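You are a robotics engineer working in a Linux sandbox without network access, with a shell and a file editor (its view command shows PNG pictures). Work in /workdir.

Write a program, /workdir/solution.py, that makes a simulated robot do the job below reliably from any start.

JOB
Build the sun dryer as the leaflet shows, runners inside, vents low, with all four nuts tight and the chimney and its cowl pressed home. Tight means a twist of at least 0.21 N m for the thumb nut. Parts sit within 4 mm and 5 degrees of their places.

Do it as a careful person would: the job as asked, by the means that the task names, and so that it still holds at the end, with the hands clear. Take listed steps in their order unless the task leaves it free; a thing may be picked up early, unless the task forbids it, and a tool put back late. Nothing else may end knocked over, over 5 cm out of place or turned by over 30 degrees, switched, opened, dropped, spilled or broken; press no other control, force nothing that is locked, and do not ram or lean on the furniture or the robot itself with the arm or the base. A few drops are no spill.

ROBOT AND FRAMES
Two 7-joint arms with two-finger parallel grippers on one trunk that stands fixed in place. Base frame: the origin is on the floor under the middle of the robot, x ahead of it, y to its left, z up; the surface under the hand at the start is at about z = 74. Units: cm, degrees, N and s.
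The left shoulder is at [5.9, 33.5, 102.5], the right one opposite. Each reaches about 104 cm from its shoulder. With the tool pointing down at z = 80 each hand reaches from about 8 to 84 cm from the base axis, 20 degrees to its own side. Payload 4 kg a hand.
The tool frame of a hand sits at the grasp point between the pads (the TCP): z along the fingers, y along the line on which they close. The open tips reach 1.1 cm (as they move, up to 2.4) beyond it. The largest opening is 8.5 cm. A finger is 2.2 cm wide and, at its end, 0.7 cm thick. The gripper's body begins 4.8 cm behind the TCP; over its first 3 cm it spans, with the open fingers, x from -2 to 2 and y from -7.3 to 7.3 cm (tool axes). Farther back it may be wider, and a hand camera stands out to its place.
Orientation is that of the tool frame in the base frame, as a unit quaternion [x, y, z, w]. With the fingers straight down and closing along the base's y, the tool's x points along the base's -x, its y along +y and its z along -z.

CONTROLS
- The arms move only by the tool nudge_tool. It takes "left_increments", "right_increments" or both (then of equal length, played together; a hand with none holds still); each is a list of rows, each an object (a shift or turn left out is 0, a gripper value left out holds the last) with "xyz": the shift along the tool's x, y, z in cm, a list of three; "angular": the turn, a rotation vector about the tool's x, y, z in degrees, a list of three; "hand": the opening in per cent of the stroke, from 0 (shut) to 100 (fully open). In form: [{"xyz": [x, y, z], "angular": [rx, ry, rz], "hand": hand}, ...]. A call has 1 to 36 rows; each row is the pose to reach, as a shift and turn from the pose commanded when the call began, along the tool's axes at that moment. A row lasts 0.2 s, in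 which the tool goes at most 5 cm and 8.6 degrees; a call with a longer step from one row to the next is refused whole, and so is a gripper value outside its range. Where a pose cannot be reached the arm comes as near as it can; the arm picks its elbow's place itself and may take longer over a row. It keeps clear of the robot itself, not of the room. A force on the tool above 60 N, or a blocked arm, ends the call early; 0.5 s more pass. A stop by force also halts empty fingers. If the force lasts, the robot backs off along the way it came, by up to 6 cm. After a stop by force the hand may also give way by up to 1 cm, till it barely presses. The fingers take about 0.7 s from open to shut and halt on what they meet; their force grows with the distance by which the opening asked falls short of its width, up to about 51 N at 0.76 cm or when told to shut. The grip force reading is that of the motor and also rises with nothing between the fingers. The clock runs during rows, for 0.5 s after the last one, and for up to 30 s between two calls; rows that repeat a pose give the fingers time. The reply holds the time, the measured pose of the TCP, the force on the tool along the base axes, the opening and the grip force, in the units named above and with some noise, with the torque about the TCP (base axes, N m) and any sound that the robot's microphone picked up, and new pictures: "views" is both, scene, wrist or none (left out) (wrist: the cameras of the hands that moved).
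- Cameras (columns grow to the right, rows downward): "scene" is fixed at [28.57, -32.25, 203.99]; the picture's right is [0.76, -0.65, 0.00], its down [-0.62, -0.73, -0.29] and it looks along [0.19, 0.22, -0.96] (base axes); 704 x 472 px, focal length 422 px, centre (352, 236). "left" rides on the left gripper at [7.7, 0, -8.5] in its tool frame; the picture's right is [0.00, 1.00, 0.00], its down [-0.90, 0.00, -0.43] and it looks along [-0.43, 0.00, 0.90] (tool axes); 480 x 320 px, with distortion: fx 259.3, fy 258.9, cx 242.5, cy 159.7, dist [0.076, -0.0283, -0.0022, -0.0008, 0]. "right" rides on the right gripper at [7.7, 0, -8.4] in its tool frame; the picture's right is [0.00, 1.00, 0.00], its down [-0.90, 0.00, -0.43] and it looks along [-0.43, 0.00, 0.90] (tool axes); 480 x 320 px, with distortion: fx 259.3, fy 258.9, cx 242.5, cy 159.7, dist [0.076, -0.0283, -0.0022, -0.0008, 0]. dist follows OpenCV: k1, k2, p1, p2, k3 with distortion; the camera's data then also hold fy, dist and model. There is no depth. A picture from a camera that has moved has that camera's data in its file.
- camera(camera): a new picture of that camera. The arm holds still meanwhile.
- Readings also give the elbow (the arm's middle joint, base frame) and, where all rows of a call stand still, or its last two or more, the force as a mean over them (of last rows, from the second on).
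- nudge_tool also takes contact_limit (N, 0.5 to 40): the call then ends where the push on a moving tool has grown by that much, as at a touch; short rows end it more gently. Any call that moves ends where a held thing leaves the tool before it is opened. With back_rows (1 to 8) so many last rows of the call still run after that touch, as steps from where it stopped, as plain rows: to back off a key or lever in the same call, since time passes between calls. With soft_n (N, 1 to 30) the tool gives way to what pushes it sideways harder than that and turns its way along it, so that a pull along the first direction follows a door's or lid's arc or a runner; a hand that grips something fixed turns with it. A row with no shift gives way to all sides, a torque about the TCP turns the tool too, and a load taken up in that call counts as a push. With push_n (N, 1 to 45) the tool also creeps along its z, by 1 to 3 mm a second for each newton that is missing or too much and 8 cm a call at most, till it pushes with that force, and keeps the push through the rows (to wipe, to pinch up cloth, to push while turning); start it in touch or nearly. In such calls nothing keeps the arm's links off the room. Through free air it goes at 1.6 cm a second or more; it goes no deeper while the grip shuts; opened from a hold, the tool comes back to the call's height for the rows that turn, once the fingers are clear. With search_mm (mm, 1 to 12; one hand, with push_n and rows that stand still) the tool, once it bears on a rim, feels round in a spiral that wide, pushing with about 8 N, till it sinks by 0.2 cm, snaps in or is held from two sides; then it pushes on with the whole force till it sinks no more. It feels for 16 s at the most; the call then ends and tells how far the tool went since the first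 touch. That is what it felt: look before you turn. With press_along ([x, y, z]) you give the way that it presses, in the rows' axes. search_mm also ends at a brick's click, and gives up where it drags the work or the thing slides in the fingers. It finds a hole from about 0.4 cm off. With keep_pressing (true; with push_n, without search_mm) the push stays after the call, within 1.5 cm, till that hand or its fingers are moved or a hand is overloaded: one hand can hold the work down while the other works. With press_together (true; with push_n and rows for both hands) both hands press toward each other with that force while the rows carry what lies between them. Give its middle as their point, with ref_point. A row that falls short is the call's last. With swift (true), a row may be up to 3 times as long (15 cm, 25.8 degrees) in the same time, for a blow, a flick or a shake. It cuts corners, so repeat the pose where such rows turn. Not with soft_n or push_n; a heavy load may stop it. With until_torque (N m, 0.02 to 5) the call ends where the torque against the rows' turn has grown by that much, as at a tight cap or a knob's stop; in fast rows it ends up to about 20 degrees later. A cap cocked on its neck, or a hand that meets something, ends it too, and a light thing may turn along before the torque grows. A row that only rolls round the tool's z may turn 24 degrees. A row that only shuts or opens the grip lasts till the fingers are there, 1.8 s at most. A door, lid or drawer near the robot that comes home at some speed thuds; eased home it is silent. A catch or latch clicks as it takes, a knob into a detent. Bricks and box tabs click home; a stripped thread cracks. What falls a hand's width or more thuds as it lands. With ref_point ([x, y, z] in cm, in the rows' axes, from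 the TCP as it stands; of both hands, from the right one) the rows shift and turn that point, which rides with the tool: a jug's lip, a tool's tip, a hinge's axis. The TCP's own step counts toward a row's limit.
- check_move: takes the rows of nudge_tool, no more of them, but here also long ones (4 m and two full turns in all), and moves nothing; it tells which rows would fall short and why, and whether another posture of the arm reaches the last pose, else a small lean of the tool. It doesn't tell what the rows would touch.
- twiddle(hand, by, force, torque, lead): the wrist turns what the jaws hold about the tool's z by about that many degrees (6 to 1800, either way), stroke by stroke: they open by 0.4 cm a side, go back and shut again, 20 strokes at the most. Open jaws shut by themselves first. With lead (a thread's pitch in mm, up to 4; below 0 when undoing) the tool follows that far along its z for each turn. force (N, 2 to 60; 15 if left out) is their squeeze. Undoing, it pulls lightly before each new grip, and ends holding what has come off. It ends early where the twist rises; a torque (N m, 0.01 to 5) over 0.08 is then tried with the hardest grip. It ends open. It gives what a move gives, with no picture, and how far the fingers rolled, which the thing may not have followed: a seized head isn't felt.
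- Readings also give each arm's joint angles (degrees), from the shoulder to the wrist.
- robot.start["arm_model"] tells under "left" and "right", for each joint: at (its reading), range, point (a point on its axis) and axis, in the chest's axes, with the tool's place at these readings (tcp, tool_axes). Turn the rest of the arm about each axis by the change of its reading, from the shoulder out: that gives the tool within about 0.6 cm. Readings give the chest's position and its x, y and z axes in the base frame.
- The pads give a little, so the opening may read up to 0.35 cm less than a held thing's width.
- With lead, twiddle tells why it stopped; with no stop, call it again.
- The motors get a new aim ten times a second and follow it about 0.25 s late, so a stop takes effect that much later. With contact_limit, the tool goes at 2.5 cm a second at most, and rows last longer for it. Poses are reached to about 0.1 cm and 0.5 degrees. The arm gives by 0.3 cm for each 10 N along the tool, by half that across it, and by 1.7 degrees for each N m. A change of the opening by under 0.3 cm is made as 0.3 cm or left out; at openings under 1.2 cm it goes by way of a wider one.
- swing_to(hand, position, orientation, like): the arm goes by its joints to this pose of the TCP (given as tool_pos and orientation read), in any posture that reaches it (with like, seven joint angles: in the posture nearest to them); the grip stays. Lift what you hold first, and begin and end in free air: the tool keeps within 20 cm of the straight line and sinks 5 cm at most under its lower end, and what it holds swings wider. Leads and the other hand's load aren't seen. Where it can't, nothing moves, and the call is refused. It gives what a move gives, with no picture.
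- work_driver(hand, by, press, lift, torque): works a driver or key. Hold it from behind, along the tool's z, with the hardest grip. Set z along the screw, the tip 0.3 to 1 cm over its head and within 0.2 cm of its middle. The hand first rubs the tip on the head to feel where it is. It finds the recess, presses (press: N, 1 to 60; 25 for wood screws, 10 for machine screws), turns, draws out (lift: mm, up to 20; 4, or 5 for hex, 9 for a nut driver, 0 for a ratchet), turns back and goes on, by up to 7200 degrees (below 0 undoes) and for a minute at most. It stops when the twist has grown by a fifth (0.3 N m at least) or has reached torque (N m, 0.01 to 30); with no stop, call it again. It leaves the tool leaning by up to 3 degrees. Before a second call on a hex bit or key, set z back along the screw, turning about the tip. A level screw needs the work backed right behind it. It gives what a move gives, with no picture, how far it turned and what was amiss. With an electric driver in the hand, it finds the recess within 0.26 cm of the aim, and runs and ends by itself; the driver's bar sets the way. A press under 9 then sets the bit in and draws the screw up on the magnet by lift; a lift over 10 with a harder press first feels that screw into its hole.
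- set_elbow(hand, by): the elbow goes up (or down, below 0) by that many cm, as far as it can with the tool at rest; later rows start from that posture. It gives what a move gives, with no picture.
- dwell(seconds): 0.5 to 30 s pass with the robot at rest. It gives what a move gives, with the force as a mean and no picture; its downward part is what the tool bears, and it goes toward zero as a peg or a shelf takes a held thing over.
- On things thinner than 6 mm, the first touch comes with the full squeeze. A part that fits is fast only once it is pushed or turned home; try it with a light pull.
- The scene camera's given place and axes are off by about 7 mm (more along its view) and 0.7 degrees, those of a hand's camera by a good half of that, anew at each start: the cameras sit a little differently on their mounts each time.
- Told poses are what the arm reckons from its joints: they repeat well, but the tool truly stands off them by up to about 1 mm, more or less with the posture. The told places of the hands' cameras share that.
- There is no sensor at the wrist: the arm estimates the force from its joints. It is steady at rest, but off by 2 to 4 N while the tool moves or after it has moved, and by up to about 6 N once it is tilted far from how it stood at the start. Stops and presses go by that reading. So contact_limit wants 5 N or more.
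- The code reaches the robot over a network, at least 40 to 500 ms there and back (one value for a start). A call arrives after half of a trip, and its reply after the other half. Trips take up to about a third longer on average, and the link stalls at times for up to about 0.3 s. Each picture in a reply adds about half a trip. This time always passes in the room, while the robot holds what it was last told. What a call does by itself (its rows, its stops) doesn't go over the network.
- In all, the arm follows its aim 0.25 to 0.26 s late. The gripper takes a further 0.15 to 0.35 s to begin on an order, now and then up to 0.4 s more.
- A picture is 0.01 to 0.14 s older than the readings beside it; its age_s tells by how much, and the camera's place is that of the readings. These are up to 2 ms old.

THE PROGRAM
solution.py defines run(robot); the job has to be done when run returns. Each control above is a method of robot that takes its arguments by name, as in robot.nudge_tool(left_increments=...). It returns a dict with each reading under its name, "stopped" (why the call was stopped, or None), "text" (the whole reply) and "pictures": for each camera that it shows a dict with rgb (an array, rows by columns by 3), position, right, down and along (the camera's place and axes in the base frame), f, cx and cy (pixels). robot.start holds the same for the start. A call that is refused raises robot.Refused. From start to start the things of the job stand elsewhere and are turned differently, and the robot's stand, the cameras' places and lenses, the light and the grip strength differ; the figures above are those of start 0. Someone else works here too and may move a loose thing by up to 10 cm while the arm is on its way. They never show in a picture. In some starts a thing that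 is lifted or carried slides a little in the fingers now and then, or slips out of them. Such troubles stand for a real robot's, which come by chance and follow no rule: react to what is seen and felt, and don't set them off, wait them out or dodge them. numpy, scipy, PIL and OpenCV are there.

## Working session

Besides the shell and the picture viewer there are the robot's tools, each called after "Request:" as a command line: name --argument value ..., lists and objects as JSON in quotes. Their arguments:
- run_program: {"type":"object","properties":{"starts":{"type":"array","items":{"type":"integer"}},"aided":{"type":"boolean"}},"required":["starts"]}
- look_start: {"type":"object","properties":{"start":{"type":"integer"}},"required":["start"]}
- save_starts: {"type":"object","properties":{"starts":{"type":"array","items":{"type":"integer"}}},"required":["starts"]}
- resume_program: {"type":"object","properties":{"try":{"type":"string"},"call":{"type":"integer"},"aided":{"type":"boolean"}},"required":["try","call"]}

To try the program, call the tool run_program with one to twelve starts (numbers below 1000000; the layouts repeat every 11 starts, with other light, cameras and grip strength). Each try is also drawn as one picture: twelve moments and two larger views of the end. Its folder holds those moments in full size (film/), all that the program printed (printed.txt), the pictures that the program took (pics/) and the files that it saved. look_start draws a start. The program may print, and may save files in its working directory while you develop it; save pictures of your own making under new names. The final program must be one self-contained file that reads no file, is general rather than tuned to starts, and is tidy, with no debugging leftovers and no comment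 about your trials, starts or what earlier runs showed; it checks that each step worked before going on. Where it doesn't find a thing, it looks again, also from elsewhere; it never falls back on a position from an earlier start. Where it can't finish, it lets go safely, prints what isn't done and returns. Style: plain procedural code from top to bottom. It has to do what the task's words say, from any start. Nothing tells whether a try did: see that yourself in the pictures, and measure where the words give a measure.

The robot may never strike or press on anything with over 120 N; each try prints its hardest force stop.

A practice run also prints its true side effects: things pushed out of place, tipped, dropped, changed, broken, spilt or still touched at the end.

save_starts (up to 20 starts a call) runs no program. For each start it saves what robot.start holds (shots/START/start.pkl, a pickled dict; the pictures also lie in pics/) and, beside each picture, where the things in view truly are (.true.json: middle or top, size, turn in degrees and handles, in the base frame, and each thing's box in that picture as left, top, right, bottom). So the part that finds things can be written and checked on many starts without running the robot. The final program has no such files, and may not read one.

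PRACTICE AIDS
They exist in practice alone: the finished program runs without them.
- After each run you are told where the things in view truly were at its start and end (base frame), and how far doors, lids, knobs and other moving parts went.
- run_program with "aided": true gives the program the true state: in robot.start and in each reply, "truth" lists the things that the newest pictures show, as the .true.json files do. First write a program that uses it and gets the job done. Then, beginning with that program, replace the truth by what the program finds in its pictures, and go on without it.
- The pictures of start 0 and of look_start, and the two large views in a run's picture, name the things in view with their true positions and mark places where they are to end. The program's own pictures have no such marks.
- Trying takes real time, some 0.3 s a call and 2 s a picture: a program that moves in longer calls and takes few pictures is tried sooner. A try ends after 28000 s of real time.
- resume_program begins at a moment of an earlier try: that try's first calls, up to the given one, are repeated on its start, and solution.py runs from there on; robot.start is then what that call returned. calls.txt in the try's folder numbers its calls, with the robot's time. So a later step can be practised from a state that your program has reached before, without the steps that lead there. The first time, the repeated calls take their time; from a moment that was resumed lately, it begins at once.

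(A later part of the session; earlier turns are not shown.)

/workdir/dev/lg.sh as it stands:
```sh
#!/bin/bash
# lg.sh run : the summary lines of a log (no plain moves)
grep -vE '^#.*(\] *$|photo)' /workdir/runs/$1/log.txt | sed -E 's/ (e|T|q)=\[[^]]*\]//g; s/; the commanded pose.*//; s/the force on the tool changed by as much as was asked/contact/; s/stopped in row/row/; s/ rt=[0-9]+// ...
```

Request:
run_program --starts '[64,66,69,65]' --aided true

```text
start 64: the program ran to its end; ended at 432 s after 223 calls; force stops 0; side effects: none; picture: runs/030_start64/film.png
truly, at the start (base frame, cm): dryer base middle [45.1, -19.5, 75.2], turned -88.0 degrees; corner post middle [35.4, -43.1, 82.4], turned -94.0 degrees; corner post middle [40.6, -43.5, 82.4], turned -94.0 degrees; corner post middle [45.8, -43.8, 82.4], turned -94.0 degrees; corner post middle [51.0, -44.2, 82.4], turned -94.0 degrees; end wall middle [63.7, -27.1, 80.3], turned 85.0 degrees; vented wall middle [71.2, -27.9, 80.3], turned -95.0 degrees; end wall middle [67.1, -27.5, 80.3], turned 85.0 degrees; vented wall middle [74.5, -28.2, 80.3], turned -95.0 degrees; heat plate middle [59.9, 23.5, 75.4], turned 104.0 degrees; drying screen middle [28.7, -64.4, 75.4], turned -95.0 degrees; drying screen middle [49.4, -73.0, 75.4], turned 95.0 degrees; glazed lid middle [32.2, 24.4, 75.9], turned -84.0 degrees; thermometer middle [26.8, -16.4, 75.2], turned 29.0 degrees; thumb nut middle [32.8, 3.3, 74.8], turned -117.0 degrees; thumb nut middle [62.0, -0.4, 74.8], turned 146.0 degrees
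truly, at the end (base frame, cm): dryer base middle [45.1, -19.5, 75.2], turned -88.0 degrees; corner post middle [54.9, -32.3, 82.2], turned 93.0 degrees; corner post middle [53.8, -5.9, 82.2], turned -177.0 degrees; corner post middle [35.4, -6.7, 82.2], turned -88.0 degrees; corner post middle [36.5, -33.0, 82.2], turned 2.0 degrees; end wall middle [45.7, -32.3, 81.9], turned 2.0 degrees; vented wall middle [71.1, -27.9, 80.3], turned -96.0 degrees; end wall middle [66.9, -27.4, 80.2], turned 84.0 degrees; vented wall middle [74.5, -28.2, 80.3], turned -96.0 degrees; heat plate middle [59.9, 23.5, 75.4], turned 104.0 degrees; drying screen middle [28.7, -64.4, 75.4], turned -95.0 degrees; drying screen middle [49.4, -73.0, 75.4], turned 95.0 degrees; glazed lid middle [32.2, 24.4, 75.9], turned -84.0 degrees; thermometer middle [26.8, -16.4, 75.2], turned 29.0 degrees; thumb nut middle [32.8, 3.3, 74.8], turned -117.0 degrees; thumb nut middle [62.0, -0.4, 74.8], turned 146.0 degrees
the end wall did not go in
the end wall did not go in
the end wall did not go in
the end wall did not go in
the end wall did not go in
the end wall did not go in
the end wall did not go in
the end wall did not go in
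the end wall did not go in
the end wall did not go in
the end wall did not go in
the end wall did not go in
Not built in: end wall, vented wall, vented wall, heat plate, screen, screen, lid, nut, nut, nut, nut, chimney, thermometer, cowl

start 66: the program ran to its end; ended at 808 s after 384 calls; force stops 0; side effects: none; picture: runs/030_start66/film.png
truly, at the start (base frame, cm): dryer base middle [49.2, -9.9, 75.2], turned -85.0 degrees; corner post middle [50.0, -32.5, 82.4], turned -90.0 degrees; corner post middle [55.2, -32.5, 82.4], turned -90.0 degrees; corner post middle [60.4, -32.5, 82.4], turned -90.0 degrees; corner post middle [65.6, -32.4, 82.4], turned -90.0 degrees; end wall middle [69.3, -6.9, 80.3], turned 105.0 degrees; vented wall middle [76.4, -5.0, 80.3], turned -75.0 degrees; end wall middle [72.5, -6.0, 80.3], turned 105.0 degrees; vented wall middle [79.7, -4.1, 80.3], turned -75.0 degrees; heat plate middle [64.5, 33.8, 75.4], turned -89.0 degrees; drying screen middle [35.9, -54.5, 75.4], turned -86.0 degrees; drying screen middle [68.8, -53.5, 75.4], turned -54.0 degrees; glazed lid middle [39.4, 40.6, 75.9], turned -84.0 degrees; thermometer middle [35.2, 15.9, 75.7], turned -135.0 degrees; thumb nut middle [25.1, 11.2, 74.8], turned -129.0 degrees; thumb nut middle [46.8, 13.3, 76.0], turned 115.0 degrees
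truly, at the end (base frame, cm): dryer base middle [49.2, -9.9, 75.2], turned -85.0 degrees; corner post middle [38.9, 2.6, 82.2], turned -86.0 degrees; corner post middle [41.0, -23.8, 82.2], turned 5.0 degrees; corner post middle [59.4, -22.3, 82.2], turned 95.0 degrees; end wall middle [48.2, 2.9, 81.9], turned -175.0 degrees; end wall middle [50.3, -22.6, 81.9], turned 5.0 degrees; vented wall middle [40.0, -10.5, 81.9], turned -86.0 degrees; heat plate middle [49.2, -9.8, 77.8], turned -86.0 degrees; drying screen middle [49.2, -9.8, 82.2], turned -85.0 degrees; drying screen middle [49.3, -9.8, 85.0], turned -85.0 degrees; glazed lid middle [49.2, -9.8, 89.3], turned -85.0 degrees; thermometer middle [48.5, -2.1, 88.3], turned -175.0 degrees; thumb nut middle [59.4, -22.3, 90.0], turned 163.0 degrees; thumb nut middle [38.9, 2.6, 90.0], turned 73.0 degrees; thumb nut middle [57.3, 4.1, 90.0], turned -62.0 degrees; thumb nut middle [41.0, -23.8, 90.0], turned -63.0 degrees
The sun dryer is built.

start 69: the program ran to its end; ended at 807 s after 394 calls; force stops 0; side effects: none; picture: runs/030_start69/film.png
truly, at the start (base frame, cm): dryer base middle [49.8, -14.1, 75.2], turned -96.0 degrees; corner post middle [40.8, -38.2, 82.4], turned -86.0 degrees; corner post middle [46.0, -37.8, 82.4], turned -86.0 degrees; corner post middle [51.2, -37.4, 82.4], turned -86.0 degrees; corner post middle [56.4, -37.1, 82.4], turned -86.0 degrees; end wall middle [69.5, -26.5, 80.3], turned 119.0 degrees; vented wall middle [76.1, -22.9, 80.3], turned -61.0 degrees; end wall middle [72.5, -24.8, 80.3], turned 119.0 degrees; vented wall middle [79.0, -21.2, 80.3], turned -61.0 degrees; heat plate middle [63.9, 28.6, 75.4], turned 104.0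 degrees; drying screen middle [37.8, -57.7, 75.4], turned -91.0 degrees; drying screen middle [69.2, -59.0, 75.4], turned -69.0 degrees; glazed lid middle [36.3, 35.9, 75.9], turned 79.0 degrees; thermometer middle [28.5, -27.1, 75.7], turned 120.0 degrees; thumb nut middle [34.3, 5.7, 74.8], turned -89.0 degrees; thumb nut middle [68.2, -3.1, 74.8], turned -39.0 degrees
truly, at the end (base frame, cm): dryer base middle [49.8, -14.1, 75.2], turned -96.0 degrees; corner post middle [42.0, 0.0, 82.2], turned -97.0 degrees; corner post middle [39.3, -26.3, 82.2], turned -6.0 degrees; corner post middle [60.3, -1.9, 82.2], turned 174.0 degrees; corner post middle [57.6, -28.2, 82.2], turned 84.0 degrees; end wall middle [51.1, -1.4, 81.9], turned 174.0 degrees; end wall middle [48.5, -26.8, 81.9], turned -6.0 degrees; vented wall middle [40.6, -13.1, 81.9], turned -96.0 degrees; heat plate middle [49.7, -14.1, 77.8], turned 84.0 degrees; drying screen middle [49.7, -14.1, 82.2], turned -96.0 degrees; drying screen middle [49.8, -14.1, 85.0], turned -96.0 degrees; glazed lid middle [49.8, -14.1, 89.3], turned -96.0 degrees; thermometer middle [50.5, -6.4, 88.3], turned 159.0 degrees; thumb nut middle [60.3, -1.9, 90.0], turned -74.0 degrees; thumb nut middle [57.6, -28.2, 90.0], turned -73.0 degrees; thumb nut middle [39.3, -26.3, 90.0], turned -73.0 degrees
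the post has to be taken in another way
The sun dryer is built.

start 65: the program ran to its end; ended at 985 s after 414 calls; force stops 0; side effects: none; picture: runs/030_start65/film.png
truly, at the start (base frame, cm): dryer base middle [55.6, -20.8, 75.2], turned -91.0 degrees; corner post middle [54.9, -46.4, 82.4], turned -84.0 degrees; corner post middle [60.1, -45.8, 82.4], turned -84.0 degrees; corner post middle [65.3, -45.3, 82.4], turned -84.0 degrees; corner post middle [70.4, -44.7, 82.4], turned -84.0 degrees; end wall middle [75.4, -22.9, 80.3], turned 88.0 degrees; vented wall middle [82.9, -23.2, 80.3], turned -92.0 degrees; end wall middle [78.8, -23.1, 80.3], turned 88.0 degrees; vented wall middle [86.3, -23.3, 80.3], turned -92.0 degrees; heat plate middle [73.5, 27.4, 75.4], turned -77.0 degrees; drying screen middle [39.4, -63.8, 75.4], turned -91.0 degrees; drying screen middle [71.8, -66.4, 75.4], turned 134.0 degrees; glazed lid middle [44.8, 29.5, 75.9], turned 83.0 degrees; thermometer middle [36.2, -22.9, 75.7], turned -74.0 degrees; thumb nut middle [35.9, 1.3, 74.8], turned 167.0 degrees; thumb nut middle [29.4, -3.1, 74.8], turned 20.0 degrees
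truly, at the end (base frame, cm): dryer base middle [55.6, -20.8, 75.2], turned -91.0 degrees; corner post middle [46.3, -33.9, 82.2], turned -1.0 degrees; corner post middle [46.5, -7.5, 82.2], turned -91.0 degrees; corner post middle [64.9, -7.6, 82.2], turned 180.0 degrees; end wall middle [55.5, -33.6, 81.9], turned 0.0 degrees; vented wall middle [46.4, -20.7, 81.9], turned -91.0 degrees; end wall middle [55.8, -8.0, 81.9], turned 179.0 degrees; vented wall middle [64.8, -20.8, 81.9], turned -91.0 degrees; heat plate middle [55.6, -20.8, 77.8], turned -91.0 degrees; drying screen middle [55.8, -20.8, 82.2], turned -91.0 degrees; drying screen middle [55.7, -20.7, 85.0], turned 89.0 degrees; glazed lid middle [55.7, -20.6, 89.3], turned -91.0 degrees; thermometer middle [55.9, -12.8, 88.3], turned -75.0 degrees; thumb nut middle [64.7, -34.0, 90.0], turned 111.0 degrees; thumb nut middle [64.9, -7.6, 90.0], turned -23.0 degrees; thumb nut middle [46.5, -7.5, 90.0], turned 67.0 degrees
the post has to be taken in another way
the fingers met something on their way to the screen
the screen was not where it had been
The sun dryer is built.
```

```bash
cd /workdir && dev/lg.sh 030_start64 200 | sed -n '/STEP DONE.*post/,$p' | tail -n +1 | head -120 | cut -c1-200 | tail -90
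```

```text
STEP DONE post
CHECKPOINT 1 call 104
PLAN end wall transfer right 0.3 slant 5 (0.6, 2.1, 0.75, 0.0)
pre-grasp end wall 0.88 132.0 [ 0. -0.14 0.02 -0.3 -0.14 -0. ]
in hand 2 0.89 203.0 [-0.09 0.04 0.04 -0.03 0.03 -0.03] host 0.97 all 0.92 [ 0.07 -0.06 -0.02 0.01 -0.01 -0.07]
peek 0.92 [ 0.03 0.07 -0. -0.1 0.09 0.02]
lowered False [ 0.08 0.04 0.05 0.2 -0.14 -0.13]
placed 0.85 end wall 84.0 [ 0.06 0.09 0.01 0.24 -0.27 -0.15]
PLAN end wall transfer right 0.6 slant 5 (0.6, 2.1, 0.75, 0.0)
pre-grasp end wall 0.85 130.0 [-0. -0.01 -0. 0.35 -0.1 -0.29]
in hand 2 0.78 143.0 [ 0.07 0.04 0.06 -0.04 0.08 -0.01] host 0.69 all 0.81 [-0.02 0.09 0.01 -0.01 -0.02 0.21]
#136 t=298.2 advance/install/lower r nudge n=10 p=[44.91, -6.33, 98.0] F=[-0.6, -0.4, -0.2] w=0.59 row 6 (right hand): contact
lowered True [-0. -0.03 11.1 0.16 0.06 -0.14]
TROUBLE the end wall did not go in
in hand 2 0.88 155.0 [-0.22 -0. 0.07 0.09 0.13 0.03] host 0.89 all 0.85 [-0.02 0.02 0.01 -0.01 -0.02 -0.11]
#143 t=307.1 advance/install/lower r nudge n=9 p=[44.77, -6.34, 97.22] F=[0.2, -0.8, -2.0] w=0.59 row 9 (right hand): contact
lowered True [ 0.04 0.02 10.25 0.22 -0.28 -0.17]
TROUBLE the end wall did not go in
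in hand 2 0.87 154.0 [-0.07 0.01 -0.1 0.01 5.76 -0.04] host 0.97 all 0.91 [-0.01 -0.03 0.01 -0.01 -0.03 -0.06]
#151 t=324.3 advance/install/lower r nudge n=9 p=[44.73, -6.35, 97.69] F=[0.5, -3.8, -1.1] w=0.59 row 8 (right hand): contact
lowered True [-0.13 -0. 10.82 -0.01 0.5 -0.07]
TROUBLE the end wall did not go in
in hand 2 0.82 156.0 [ 0.04 -0. -0.03 -0.01 -1.24 0.05] host 0.78 all 0.85 [ 0.01 0.03 0. -0.01 -0.01 0.15]
#159 t=340.4 advance/install/lower r nudge n=9 p=[44.77, -6.34, 97.88] F=[-0.3, -2.2, -1.1] w=0.59 row 5 (right hand): contact
lowered True [ 0.04 -0.02 11.03 -0.06 -0.43 0.2 ]
TROUBLE the end wall did not go in
in hand 2 0.94 156.0 [-0.08 -0. 0.01 -0.01 -0.03 0.01] host 0.97 all 0.88 [ 0.05 0.03 0.01 -0. -0.03 -0.09]
#166 t=350.6 advance/install/lower r nudge n=9 p=[44.73, -6.38, 97.64] F=[0.8, -0.5, -2.5] w=0.59 row 8 (right hand): contact
lowered True [-0.06 -0.01 10.78 -0. 0.17 -0.41]
TROUBLE the end wall did not go in
in hand 2 0.96 157.0 [ 0.04 -0. -0.02 0.05 -2.83 0.03] host 0.73 all 0.82 [-0.06 -0.14 -0.01 -0. -0. 0.05]
#174 t=364.4 advance/install/lower r nudge n=10 p=[44.66, -6.31, 97.78] F=[-1.0, 0.1, -0.1] w=0.59 row 7 (right hand): contact
lowered True [-0.03 0. 10.95 0.1 -0.21 0.2 ]
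TROUBLE the end wall did not go in
in hand 2 0.86 158.0 [ 0.08 0. -0.04 -0.06 0.93 -0.02] host 0.77 all 0.84 [ 0.07 0.07 -0. -0.01 -0.01 0.06]
#181 t=372.0 advance/install/lower r nudge n=9 p=[44.76, -6.38, 97.86] F=[-1.6, -1.9, -2.6] w=0.59 row 5 (right hand): contact
lowered True [-0.03 0. 11.07 0.05 0.02 -0.42]
TROUBLE the end wall did not go in
in hand 2 0.87 158.0 [-0.14 0. 0.02 0.03 -0.17 -0.04] host 0.66 all 0.80 [-0.06 0. 0. 0.01 0. -0.02]
#188 t=379.6 advance/install/lower r nudge n=9 p=[44.63, -6.38, 97.89] F=[-0.1, -0.7, 0.0] w=0.59 row 5 (right hand): contact
lowered True [-0.04 0.06 11.09 0.1 0.07 0.22]
TROUBLE the end wall did not go in
in hand 2 0.95 158.0 [ 0.02 -0. -0.02 0.01 -0.08 0.01] host 0.79 all 0.84 [-0.01 -0.04 0. 0.01 -0. -0.07]
#195 t=387.4 advance/install/lower r nudge n=9 p=[44.67, -6.28, 97.81] F=[0.8, 0.5, -2.0] w=0.59 row 6 (right hand): contact
lowered True [-0.16 -0.09 11.03 -0.24 0.38 -0.06]
TROUBLE the end wall did not go in
in hand 2 0.93 157.0 [ 0.02 0. -0.02 0. -1.01 0.02] host 0.77 all 0.84 [ 0.05 0.05 0.01 -0. -0.01 0.07]
#202 t=395.2 advance/install/lower r nudge n=9 p=[44.68, -6.36, 97.59] F=[-1.8, -1.1, -0.2] w=0.59 row 7 (right hand): contact
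lowered True [-0.02 -0.02 10.82 -0.05 -0.1 0.19]
TROUBLE the end wall did not go in
in hand 2 0.78 128.0 [ 0.07 0. -0.07 -0.08 2.7 -0.03] host 0.78 all 0.84 [ 0.02 -0.02 -0.01 -0. -0.01 -0.03]
#209 t=402.9 advance/install/lower r nudge n=9 p=[44.77, -6.41, 97.8] F=[0.2, -1.8, -1.6] w=0.59 row 5 (right hand): contact
lowered True [-0.08 0.01 11.1 -0.08 0.07 -0.09]
TROUBLE the end wall did not go in
in hand 2 0.82 148.0 [-0.02 -0. 0.02 0.03 -0.09 0.05] host 0.70 all 0.82 [-0.05 0.07 -0.01 0.01 0.01 -0.04]
#216 t=410.7 advance/install/lower r nudge n=10 p=[44.84, -6.41, 97.68] F=[-0.5, -0.7, -1.5] w=0.59 row 6 (right hand): contact
lowered True [-0.13 0.13 10.97 0.3 0.26 0.11]
TROUBLE the end wall did not go in
```

View /workdir/runs/030_start64/film.png

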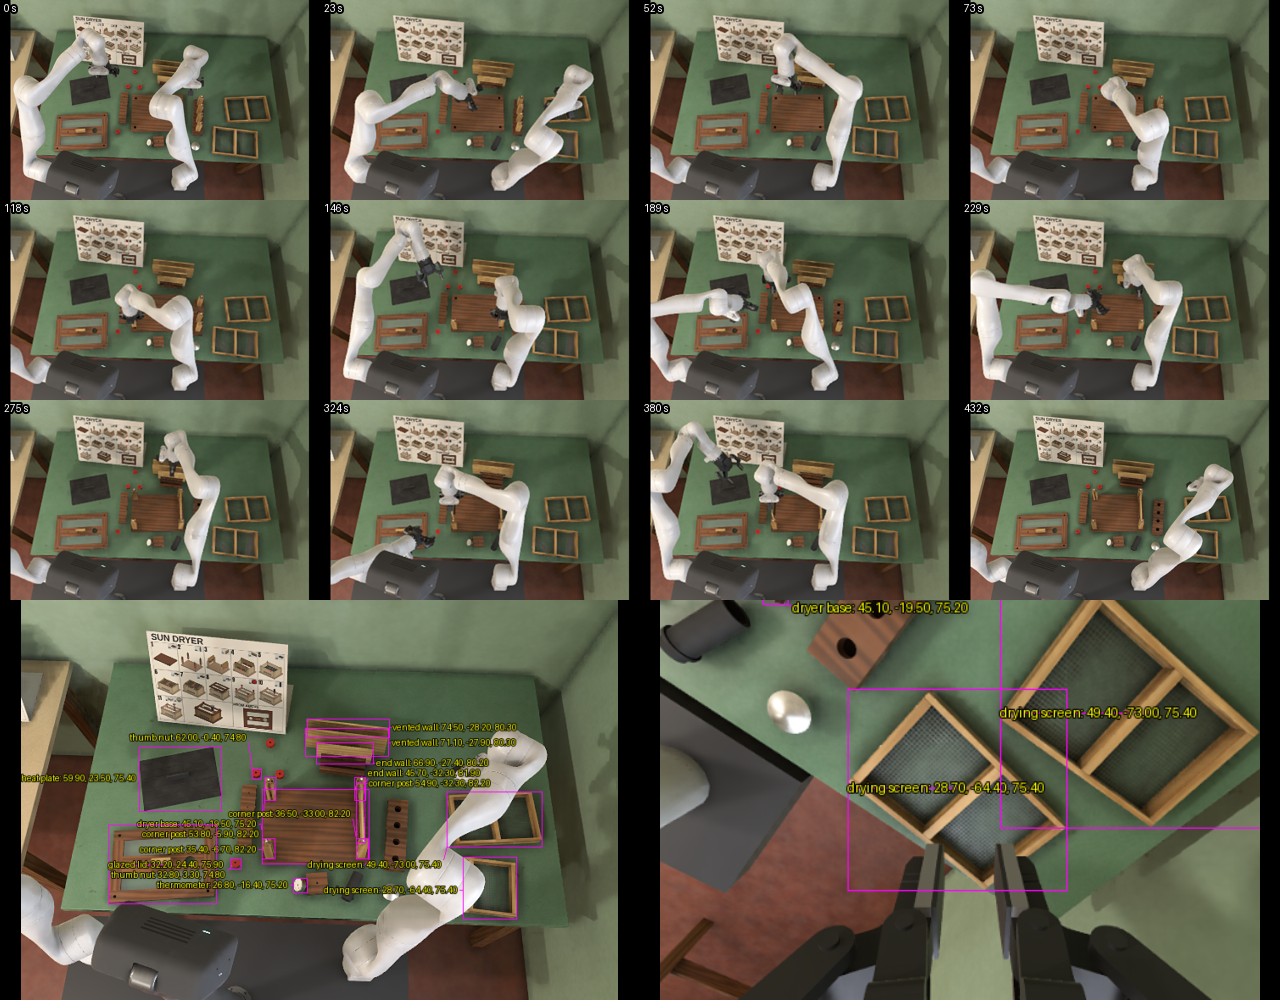

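```bash
cd /workdir && cat dev/src/75_placing.py
```

```text
# ---------------------------------------------------------------- placing

HOVER = 3.0  # how far over its entry a part is held to be measured
DRYER = (0.1, 0.1, 0.04, 0.05, 0.05, 0.3)
SEATED = 0.25  # how far above its place a part may end
PROUD = {"nut": 0.55, "chimney": 0.2, "cowl": 0.15}  # how far above it these rest till they are turned or pressed home
NUT_TORQUE, NUT_TIGHT, THREAD_PITCH, PRESS_FORCE = 0.4, 0.28, 0.1, 45


def measure_dryer(shots, groups):
    """Measures where the dryer stands, as the first shot's hand reckons it, together with other groups of things."""
    fit(shots, [(built(), DRYER)] + groups, S["things"], (8, 6, 4, 3, 2, 1.5), (0.1, 0.1, 0.1, 0.2, 0.2, 0.2))
    if share_seen(built()) < 0.4:
        log('dryer seen',share_seen(built()))
        find_dryer_again(shots)
        raise Trouble("the dryer was not where it had been")


def measure_in_hand(thing, host, target):
    """Measures how the thing sits in the fingers and where the dryer stands, with the other hand looking on."""
    hand = thing["hand"]
    shots = [photo(hand)]
    if thing["kind"] != "nut":
        middle = (middle_of([thing]) + target[:3, 3]) / 2
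        shots += filter(None, [look_at([thing, host], middle, [OTHER[hand]], dips=(25, 40, 55), taken=thing["watched"])])
        thing["watched"] += shots[1:]
    check_grip(thing)
    inner = [part for part in built() if part["kind"] in INNER_PARTS]
    for shot in shots:
        shot["disregard"] = built() if shot is shots[0] and len(shots) > 1 and thing["kind"] in FLAT_PARTS else inner
    expected = thing["pose"]
    log('' if (before:=(thing["pose"], host["pose"])) else '',end='')
    follow_slide(shots, thing)
    measure_dryer(shots, [([thing], IN_FINGERS)] + [([host], (0.05, 0.05, 0.03, 0.3, 0.3, 0.2))] * (host is not S["base"]))
    log('in hand',len(shots),'%.2f'%thing['seen'],thing['shown'],untwist(thing['pose']@inv(before[0]))*K6,'host %.2f all %.2f'%(host['seen'],share_seen(built())),untwist(inv(before[1])@host['pose'])*K6)
    if thing["seen"] < 0.45 and thing["shown"] > 40:
        raise Trouble(f"it is not to be seen how the {thing['kind']} sits in the fingers")
    if apart(thing["pose"], expected)[1] > 12:
        raise Trouble(f"the {thing['kind']} has turned in the fingers")


def has_swung(thing):
    """Whether a large part has caught and turned in the fingers, as the other hand sees it. It will then keep off that end."""
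    if thing["kind"] in ("post", "heat plate", *SMALL_PARTS) or not thing["watched"]:
        return False
    shot, before, upright = photo(OTHER[thing["hand"]]), thing["pose"], where(thing)[:3, 2]
    shot["wobble"] = thing["watched"][-1]["wobble"]
    follow_slide([shot], thing)
    log('peek %.2f'%thing['seen'],untwist(thing['pose']@inv(before))*K6)
    if thing["seen"] < 0.5 or apart(thing["pose"], before)[1] < 1.4:
        thing["pose"] = before
        return False
    thing["aside"] = shift(0.1 * unit((where(thing)[:3, 2] - upright) * [1, 1, 0])) @ thing.get("aside", np.eye(4))
    return True


def height_over(thing, target):
    return (where(thing) - target)[2, 3]


def pressing(hand, force):
    return {"push_n": force, "press_along": (tool_pose(hand)[:3, :3].T @ -Z).tolist()}


def press(hand, force, rows=2, **options):
    command("nudge_tool", **{hand + "_increments": [{}] * rows}, **pressing(hand, force), **options)


def way_in(thing, target, entry):
    """The tool's poses just before and just after a thing goes in. The heat plate passes the posts' tops aslant."""
    hold = inv(thing["pose"])
    ways = [[raised(target @ hold, entry + 0.5), raised(target @ hold, max(entry - 1.3, 0.1))]]
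    if thing["kind"] == "heat plate":
        ways += [[raised(target @ turn(Y, share * tip) @ hold, entry + up) for share, up in ((1, HOVER), (1, -3.2), (0, -4))]
                 for tip in (13, -13)]
    return min(ways, key=lambda way: strain(thing["hand"], way) + 10 * (way is ways[0]))


def lower(thing, target, entry):
    """Lowers the thing into its place; a small one feels for the way in if it catches."""
    hand, aim = thing["hand"], thing.get("aside", np.eye(4)) @ target
    goal, (first, *rest) = aim @ inv(thing["pose"]), way_in(thing, aim, entry)
    caught = move(hand, first, step=0.5, degrees=2, contact_limit=9)
    caught = caught or any(move(hand, pose, step=0.2, degrees=1, contact_limit=7) for pose in rest) or has_swung(thing)
    if not caught and move(hand, raised(goal, -0.1), step=0.5, contact_limit=9) and height_over(thing, target) > 1:
        move(hand, raised(goal, -0.1), step=0.3, contact_limit=7)
    check_grip(thing)
    log('lowered',caught,untwist(inv(target)@where(thing))*K6)
    if height_over(thing, target) > SEATED and thing["kind"] in ("post", *SMALL_PARTS):
        press(hand, 14, search_mm=3)
        log('searched',untwist(inv(target)@where(thing))*K6)
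    if height_over(thing, target) > SEATED + 0.5 * (thing["kind"] in INNER_PARTS):
        move(hand, raised(tool_pose(hand), entry + HOVER - height_over(thing, target)), step=1.0)
        raise Trouble(f"the {thing['kind']} did not go in")


def sits_at(thing, target):
    """Whether the thing has been found in this place; it then counts as built in."""
    kind = thing["kind"]
    near = (np.abs(thing["pose"] - target)[:3, 3] < (0.35, 0.35, 0.65 if kind in FLAT_PARTS else 0.35)).all()
    if near and tipped(thing) < 3 and (kind in SMALL_PARTS or apart(thing["pose"], target)[1] < 5):
        thing.update(placed=True, pose=frame(np.r_[thing["pose"][:2, 3], target[2, 3]], Z, thing["pose"][:3, 0]))
        thing.update({"proud": PROUD[kind]} if kind in PROUD else {})
    return thing.get("placed", False)


def confirm(thing, target, hand, least_seen=0.5):
    """Checks in a picture or two that the thing, out of the fingers, sits in its place."""
    shots = [photo(hand)]
    for _ in range(2):
        thing["pose"] = target @ turn(Z, heading(inv(target) @ thing["pose"]))
        fit(shots, [([thing], (0.2, 0.2, 0.2, 1, 1, 2))], S["things"], (6, 4, 3, 2, 1.5))
        log('placed %.2f'%thing['seen'],thing['kind'],thing['shown'],untwist(inv(target)@where(thing))*K6)
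        if thing["seen"] > least_seen and sits_at(thing, target):
            return True
        shots += filter(None, [look_at([thing], middle_of([thing]), [hand], (22, 30), (45, 60), shots)])
    return False


def reach_down(point, width):
    """Brings the better placed hand, fingers down, to where its finger tips are at the point. Gives that hand."""
    options = []
    for hand, yaw in itertools.product(HANDS, range(0, 360, 30)):
        pose = shift(point + finger_tip(width) * Z) @ turn(Z, yaw) @ DOWN
        cost = strain(hand, [pose, raised(pose, -3)])
        if cost < np.inf and not crosses(hand, pose):
            roll = best_posture(hand, pose)[0][6] - reading(hand, "joint angles")[6]
            options.append((cost + apart(pose, tool_pose(hand))[0] / 20 + abs(roll) / 90, hand, pose))
    if not options:
        raise Trouble("the place is out of reach from above")
    _, hand, pose = min(options, key=lambda option: option[0])
    if not parked(OTHER[hand]):
        park(OTHER[hand])
    travel(hand, pose, width)
    return hand


def bears_twist(hand):
    """Grips hard and turns on in small steps. Says whether the nut holds against that as a tight one does."""
    idle = command("dwell", seconds=0.5)[hand + "_wrist_torque"][2]
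    set_opening(hand, 0)
    step = {hand + "_increments": [{"angular": [0, 0, 3]}] * 4}
    return any(command("nudge_tool", **step)[hand + "_wrist_torque"][2] - idle > NUT_TIGHT for _ in range(4))


def spin_nut(hand, nut, degrees):
    """Turns the nut by up to so many degrees and keeps count of them. Gives the reason if it stopped early."""
    sign = int(np.sign(degrees))
    torque = NUT_TORQUE if sign > 0 else 2 * NUT_TORQUE
    reply = command("twiddle", hand=hand, by=degrees, lead=10 * sign * THREAD_PITCH, torque=torque)
    nut["turned"] = nut.get("turned", 0) + sign * abs(reply["fingers rolled"])
    return reply["stopped"]


def tighten(nut):
    """Turns a nut that has been set on its stud, from straight above, till it bears the twist."""
    width = GRIPS["nut"][2]
    hand = reach_down(nut["pose"][:3, 3] + 4 * Z, width + SPARE)
    measure_dryer([photo(hand)], [([nut], (0.1, 0.1, 0.1, 0.1, 0.1, 20))])
    log('nut seen %.2f'%nut['seen'],nut['pose'][:3,3])
    goal = frame(nut["pose"][:3, 3] + (0.45 + finger_tip(width)) * Z, -Z, tool_pose(hand)[:3, 0])
    if move(hand, goal, step=0.45, contact_limit=9):
        withdraw(hand, width + SPARE)
        raise Trouble("the fingers met something on their way to the nut")
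    for _ in range(6):
        stopped = spin_nut(hand, nut, 1080)
        if opening_of(hand) < width - 0.5:
            nut.update(placed=False, turned=0)
            break
        if stopped and bears_twist(hand):
            if nut["turned"] > 0.6 * 360 * nut["proud"] / THREAD_PITCH:
                nut["pose"] = raised(frame(nut["pose"][:3, 3], Z, tool_pose(hand)[:3, 0]), -nut.pop("proud"))
                break
            spin_nut(hand, nut, -360)  # it bound too early, so it sits askew on the thread
    withdraw(hand, width + SPARE)
    if "proud" in nut:
        raise Trouble("the nut did not come tight")


def press_home(thing):
    """Presses on a push fit from above, with a finger on either side of its middle, till it is heard to snap in."""
    if "snap" not in S["heard"]:
        top = apply(thing["pose"], thing["shape"]["points"])[:, 2].max()
        hand = reach_down(np.r_[thing["pose"][:2, 3], top + 2.5], 2.1)
        above = tool_pose(hand)
        if not move(hand, raised(above, -4.5), step=0.3, contact_limit=6):
            thing["placed"] = False
        elif "snap" not in S["heard"]:
            press(hand, PRESS_FORCE, rows=8)
        follow(hand, [above, raised(above, 3)])
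    if "snap" not in S["heard"]:
        raise Trouble(f"the {thing['kind']} did not snap in")
    thing["pose"] = raised(thing["pose"], -thing.pop("proud"))
```

```bash
cd /workdir && cat dev/src/30_models.py; grep -nE '^#(12[5-9]|13[0-9]|14[0-4]) ' runs/030_start64/log.txt | cut -c1-260; cat dev/show.py
```

```text
# ---------------------------------------------------------------- the hand and the kit

FULL_OPENING = 8.5
DOWN = turn(Y, 180)  # fingers straight down, the camera on the side of -x
EIGHT_WAYS = [turn(Z, yaw)[:3, 0] for yaw in range(0, 360, 45)]
SOCKET_X, SOCKET_Y = 13.2, 9.2
CORNERS = ((-1, -1), (1, -1), (1, 1), (-1, 1))
BASE_HEIGHT, WALL_HEIGHT, RUNNER_TOP, SCREEN_HEIGHT, LID_THICKNESS, LID_HOLES = 2.4, 11.0, 4.4, 2.8, 1.2, 7.8
TENON, STUD, SPIGOT, CHIMNEY_HEIGHT, PLUG, STEM, STAND_HEIGHT = 1.7, 2.3, 1.0, 7.5, 1.2, 2.0, 1.2


def finger_tip(width):
    """How far the finger tips reach beyond the TCP; they swing forward as they close."""
    return 2.4 + 5.7 * (np.sqrt(1 - (width / 11.4 - 0.1) ** 2) - 1)


def hand_shape(width, with_wrist=True):
    return rounded_hand_shape(round(float(width), 1), with_wrist)


@functools.cache
def rounded_hand_shape(width, with_wrist):
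    tip, gap = finger_tip(width), width / 2
    rows = [solid(-2, 2, -4.3, 4.3, -9, -4.8)]
    for y0, y1, half, z0, z1 in ((gap, gap + 0.7, 1.1, tip - 4, tip), (gap + 0.6, gap + 1.3, 0.8, tip - 4, tip - 0.6),
                                 (gap + 0.1, gap + 3.2, 1.4, tip - 5.5, tip - 3.3),
                                 (max(gap - 1, 0.1), gap + 3.4, 1.95, tip - 8, tip - 4.3),
                                 (0, max(gap + 3.2, 6.4), 1.95, -9.5, tip - 6.3)):
        rows += [solid(-half, half, y0, y1, z0, z1), solid(-half, half, -y1, -y0, z0, z1)]
    if with_wrist:
        rows += [disc(3.9, -15, -8.5), disc(4.7, -35, -14), solid(-6.1, -3, -1.8, 1.8, -12.5, -8),
                 solid(3, 10.3, -1.8, 1.8, -12.5, -7.3), solid(3, 8.5, -4.8, 4.8, -18.5, -14)]
    return shape(([], rows))


def base_shape():
    square = np.array(rectangle(-0.7, 0.7, -0.7, 0.7))
    sockets = [(opening(square + (SOCKET_X * x, SOCKET_Y * y), 0, 0.25), []) for x, y in CORNERS]
    return shape(box(-15.5, 15.5, -11.5, 11.5, -2.0, 0, DARK, 0.7), *sockets)


def post_shape():
    """The origin is at the shoulder; the grooves face +x and +y."""
    side, groove, floor = 1.2, 0.34, 0.6
    outline = [(-side, -side), (side, -side), (side, -groove), (floor, -groove), (floor, groove), (side, groove),
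               (side, side), (groove, side), (groove, floor), (-groove, floor), (-groove, side), (-side, side)]
    return shape((prism(outline, 0, WALL_HEIGHT, 0.4), [solid(-side, side, -side, side, 0, WALL_HEIGHT, LIGHT)]),
                 box(-0.68, 0.68, -0.68, 0.68, -TENON, 0, LIGHT, 0.4),
                 cylinder(0.265, WALL_HEIGHT, WALL_HEIGHT + STUD - 0.1, count=8))


def vented_wall_shape():
    """The origin is under the middle, as with an end wall. The vent is low; its mesh blurs its short sides."""
    half, top = 0.31, WALL_HEIGHT - 0.1
    rims = [row for y in (-half, half) for z in (1.5, 3.5) for row in edge((-8, y, z), (8, y, z), np.sign(y) * Y, 0 * Z)]
    boards = [solid(x0, x1, -half, half, z0, z1, LIGHT) for x0, x1, z0, z1 in
              ((-12.5, 12.5, 3.5, top), (-12.5, 12.5, 0, 1.5), (-12.5, -8, 1.5, 3.5), (8, 12.5, 1.5, 3.5))]
    return shape((prism(rectangle(-12.5, 12.5, -half, half), 0, top) + rims, boards + [solid(-8, 8, -0.05, 0.05, 1.5, 3.5)]))


def screen_shape():
    fields = [(opening(rectangle(x0, x1, -7, 7), SCREEN_HEIGHT), []) for x0, x1 in ((-11.5, -0.7), (0.7, 11.5))]
    bars = [solid(*bar, 0, SCREEN_HEIGHT, LIGHT) for bar in
            ((-12.7, 12.7, -7.8, -7), (-12.7, 12.7, 7, 7.8), (-12.7, -11.5, -7, 7), (-0.7, 0.7, -7, 7), (11.5, 12.7, -7, 7))]
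    mesh = solid(-11.5, 11.5, -7, 7, 0, 0.2)
    return shape((prism(rectangle(-12.7, 12.7, -7.8, 7.8), 0, SCREEN_HEIGHT), bars + [mesh]), *fields)


def lid_shape():
    top = LID_THICKNESS
    rims = opening(rectangle(-11.8, 11.8, -7.62, -2.6), top) + opening(rectangle(-11.8, 11.8, 2.6, 7.62), top)
    rims += ring(1.52, top, Z, LID_HOLES, hole=True) + ring(0.28, top, Z, -LID_HOLES, hole=True, count=10)
    for x, y in CORNERS:
        rims += ring(0.4, top, Z, SOCKET_X * x, SOCKET_Y * y, hole=True, count=12)
    bars = [solid(*bar, 0, top, DARK) for bar in ((-15, 15, -10.8, -7.6), (-15, 15, 7.6, 10.8), (-15, -11.8, -7.6, 7.6),
                                                  (11.8, 15, -7.6, 7.6), (-11.8, 6.4, -2.6, 2.6), (9.2, 11.8, -2.6, 2.6))]
    glazing = solid(-11.8, 11.8, -7.6, 7.6, 0.05, top - 0.2, GLASS)
    return shape((prism(rectangle(-15, 15, -10.8, 10.8), 0, top) + rims, bars + [glazing]),
                 box(-2.78, 2.78, -0.78, 0.78, top, 3.7, LIGHT))


def cowl_shape():
    """The sides mirror the table, so only the rims of the faces are to be seen."""
    rims = ring(2.4, 3.15, Z, hole=True, count=40) + ring(2.4, 2.25, -Z, hole=True, count=40) + ring(1.25, 0, -Z, hole=True)
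    return shape((rims, [disc(1.3, 0, PLUG), disc(1.6, PLUG, 2.25), disc(2.4, 2.25, 3.1),
                         disc(2.4, 3.1, 3.15, WHITE), disc(1.2, 3.15, 3.7, WHITE), disc(0.3, 3.7, 4.3, WHITE)]))


def thermometer_shape():
    rims = ring(1.82, 3.45, Z, hole=True, count=40) + ring(2, STEM, -Z, hole=True, count=40)
    return shape((rims, [disc(2, STEM, 3.3), disc(1.82, 3.3, 3.45, WHITE)]), cylinder(0.2, 0, STEM, step=0.4, count=4))


def nut_shape():
    """The origin is under the boss; flats face x and y."""
    rims = ring(0.3, 1.7, Z, hole=True, count=10) + ring(0.3, 0, -Z, hole=True, count=10)
    return shape((prism(polygon(1.46, 8), 0.4, 1.7, 0.28) + rims, [disc(1.35, 0.4, 1.7, RED)]),
                 cylinder(0.8, 0, 0.4, RED, count=16))


def leaflet_shape():
    """The origin is at the middle of the lower edge; the sheet leans back toward +x."""
    sides = [row for y in (-21, 21) for row in edge((0, y, 0), (10.2, y, 27.9), -X, 0 * Z, 1)]
    steps = [solid(0.364 * z, 12, -21, 21, z, z + 4) for z in range(0, 28, 4)]
    return shape((edge((0, -21, 0), (0, 21, 0), -X, 0 * Z, 1) + sides, [solid(0, 1.6, -21, 21, 0, 0.3, WHITE)] + steps))


SHAPES = {
    "base": base_shape(),
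    "post": post_shape(),
    "end wall": shape(box(-8.5, 8.5, -0.31, 0.31, 0, WALL_HEIGHT - 0.1, LIGHT),
                      box(-7, 7, 0.3, 1.08, RUNNER_TOP - 1, RUNNER_TOP, DARK)),
    "vented wall": vented_wall_shape(),
    "heat plate": shape(box(-11.86, 11.86, -8.7, 8.7, 0, 0.2, BLACK), box(-3.48, 3.48, -0.3, 0.3, 0.2, 2.8, BLACK)),
    "screen": screen_shape(),
    "lid": lid_shape(),
    "nut": nut_shape(),
    "chimney": shape(cylinder(1.6, 0.4, CHIMNEY_HEIGHT, BLACK), cylinder(1.88, 0, 0.4, BLACK, 0.12),
                     cylinder(1.5, -SPIGOT, 0, BLACK)),
    "cowl": cowl_shape(),
    "thermometer": thermometer_shape(),
    "dryer": shape(box(-15, 15, -10.8, 10.8, 0, WALL_HEIGHT + STUD)),
    "post rack": shape(box(-3, 3, -11, 11, 0, 2.6, DARK)),
    "wall rack": shape(box(-7, 7, -6.8, 6.8, 0, 2.6, DARK)),
    "nut stand": shape(box(-10, 10, -2.2, 2.2, 0, STAND_HEIGHT, DARK),
                       ([], [solid(x - 0.2, x + 0.2, -0.2, 0.2, 0, 2) for x in (-7.2, -2.4, 2.4, 7.2)])),
    "block": shape(box(-3, 3, -3, 3, 0, 2.0, DARK)),
    "leaflet": leaflet_shape(),
}
INNER_PARTS = ("heat plate", "screen")
FLAT_PARTS = (*INNER_PARTS, "lid")
SMALL_PARTS = ("nut", "chimney", "cowl", "thermometer")
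# How far each of these may be tipped as it lies; the first two ways are the usual ones.
REST_TILTS = {"nut": (0, 180, 90), "chimney": (92, 0, 180), "cowl": (0, 63, 90, 155), "thermometer": (0, 47, 90, 180)}


def make_thing(kind, pose):
    return {"kind": kind, "shape": SHAPES[kind], "pose": pose}


181:#125 photo right s036
183:#126 t=276.1 rt=513 fetch/pick_up/grip r nudge n=3  p=[67.14, -27.42, 88.67] e=[-0.03, 0.04, -0.02, 0.08, 0.12, 0.06] F=[-1.1, -1.4, -1.2] T=[0.34, -0.25, -0.11] w=2.08 q=[-10, 50, -33, 67, 28, 66, 61] 
184:#127 t=278.3 rt=515 fetch/pick_up/grip r nudge n=8 {'contact_limit': 9} p=[67.45, -27.5, 85.28] e=[-0.02, -0.01, -0.02, 0.08, 0.12, 0.06] F=[0.6, -2.0, -0.2] T=[0.42, 0.12, -0.04] w=2.08 q=[-10, 52, -32, 69, 30, 62, 61] 
185:#128 t=279.2 rt=516 fetch/pick_up/grip r nudge n=2  p=[67.06, -27.54, 85.31] e=[0.05, -0.12, 0.01, 0.08, 0.12, 0.06] F=[1.5, -0.4, -0.6] T=[0.04, 0.28, -0.06] w=2.08 q=[-10, 52, -32, 70, 30, 61, 60] 
186:#129 t=280.6 rt=517 pick_up/grip/set_opening r nudge n=1  p=[67.04, -27.44, 85.35] e=[-0.02, 0.1, 0.04, -0.02, -0.49, 0.0] F=[0.9, -1.3, 0.8] T=[0.37, 0.17, -0.18] w=0.59 q=[-10, 51, -32, 70, 30, 61, 60] 
187:#130 t=283.4 rt=523 fetch/pick_up/lift r nudge n=5  p=[66.68, -27.46, 88.97] e=[-0.03, -0.05, 0.04, -0.0, -0.0, -0.0] F=[-0.1, -0.2, -1.3] T=[0.16, -0.07, -0.16] w=0.59 q=[-10, 49, -33, 69, 28, 65, 61] 
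188:#131 t=289.4 rt=532 advance/install/travel r nudge n=27  p=[44.99, -6.22, 100.76] e=[0.17, 0.15, -0.08, -0.23, 0.31, -0.39] F=[0.0, -2.5, 0.8] T=[0.34, -0.07, 0.01] w=0.59 q=[0, 37, -61, 81, 32, 81, 120] 
189:#132 photo right s037
190:#133 t=294.3 rt=540 measure_in_hand/look_at/travel l nudge n=21  p=[56.13, 13.56, 100.24] e=[-0.16, -0.05, -0.07, 0.15, -0.02, -0.16] F=[-1.9, 0.0, 2.6] T=[0.08, -0.22, 0.26] w=8.53 q=[-6, 46, -18, 60, -24, 91, -66] 
191:#134 photo left s038
193:#135 t=296.3 rt=544 advance/install/lower r nudge n=5 {'contact_limit': 9} p=[44.92, -6.38, 98.42] e=[-0.01, 0.01, 0.02, -0.17, 0.28, -0.14] F=[-1.3, -0.3, -0.6] T=[0.1, -0.23, -0.13] w=0.59 q=[0, 38, -60, 84, 33, 78, 120] 
194:#136 t=298.2 rt=548 advance/install/lower r nudge n=10 {'contact_limit': 7} p=[44.91, -6.33, 98.0] e=[-0.02, 0.06, 1.4, -0.16, -0.07, -0.14] F=[-0.6, -0.4, -0.2] T=[0.12, -0.13, -0.15] w=0.59 q=[0, 38, -61, 85, 34, 77, 119] stopped in row 6 (right hand): t
196:#137 t=299.3 rt=550 advance/install/lower r nudge n=3  p=[44.87, -6.43, 100.98] e=[-0.04, -0.1, 0.08, 0.0, -0.11, 0.0] F=[-0.3, -0.5, -3.3] T=[0.21, -0.09, -0.2] w=0.59 q=[0, 37, -62, 82, 33, 81, 120] 
198:#138 t=300.9 rt=552 advance/install/travel r nudge n=5  p=[44.94, -6.36, 100.86] e=[0.01, 0.03, -0.04, 0.41, -0.17, -0.14] F=[0.7, -1.6, -1.0] T=[0.29, 0.22, -0.04] w=0.59 q=[-1, 37, -62, 82, 32, 80, 121] 
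199:#139 photo right s039
200:#140 t=302.6 rt=555 measure_in_hand/look_at/travel l nudge n=5  p=[44.74, 16.71, 100.33] e=[-0.01, 0.03, 0.0, 0.1, -0.08, 0.35] F=[-0.5, 0.0, 0.7] T=[-0.06, 0.0, 0.23] w=8.53 q=[-17, 19, -16, 107, -39, 62, -67] 
201:#141 photo left s040
203:#142 t=304.6 rt=559 advance/install/lower r nudge n=5 {'contact_limit': 9} p=[44.79, -6.37, 98.45] e=[0.03, 0.0, -0.02, -0.24, 0.39, -0.05] F=[-1.7, -2.1, 0.8] T=[0.35, -0.23, -0.1] w=0.59 q=[0, 38, -61, 84, 34, 78, 119] 
204:#143 t=307.1 rt=564 advance/install/lower r nudge n=9 {'contact_limit': 7} p=[44.77, -6.34, 97.22] e=[0.01, 0.03, 0.55, -0.24, 0.27, -0.17] F=[0.2, -0.8, -2.0] T=[0.21, -0.06, -0.18] w=0.59 q=[0, 39, -60, 86, 34, 76, 119] stopped in row 9 (right hand): the
206:#144 t=308.5 rt=567 advance/install/lower r nudge n=4  p=[44.73, -6.38, 101.03] e=[-0.04, -0.04, 0.06, 0.13, -0.57, 0.46] F=[0.9, -0.5, -2.9] T=[0.21, -0.04, -0.24] w=0.59 q=[0, 36, -62, 82, 32, 81, 121] 
exec(open('/workdir/dev/tools.py').read())
# show.py cols scale run:n[:kind,kind] ...
ims=[]
for a in sys.argv[3:]:
    run,n,*k=a.split(':'); s=load(f'/workdir/runs/{run}/s{int(n):03d}'); th=restore(s); k=k[0].split(',') if k else []
    ims.append(draw(s,[t for t in th if t['kind'] in k or ('h' in k and t.get('hand'))],th,sc=float(sys.argv[2])))
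sheet(ims,int(sys.argv[1]))
```

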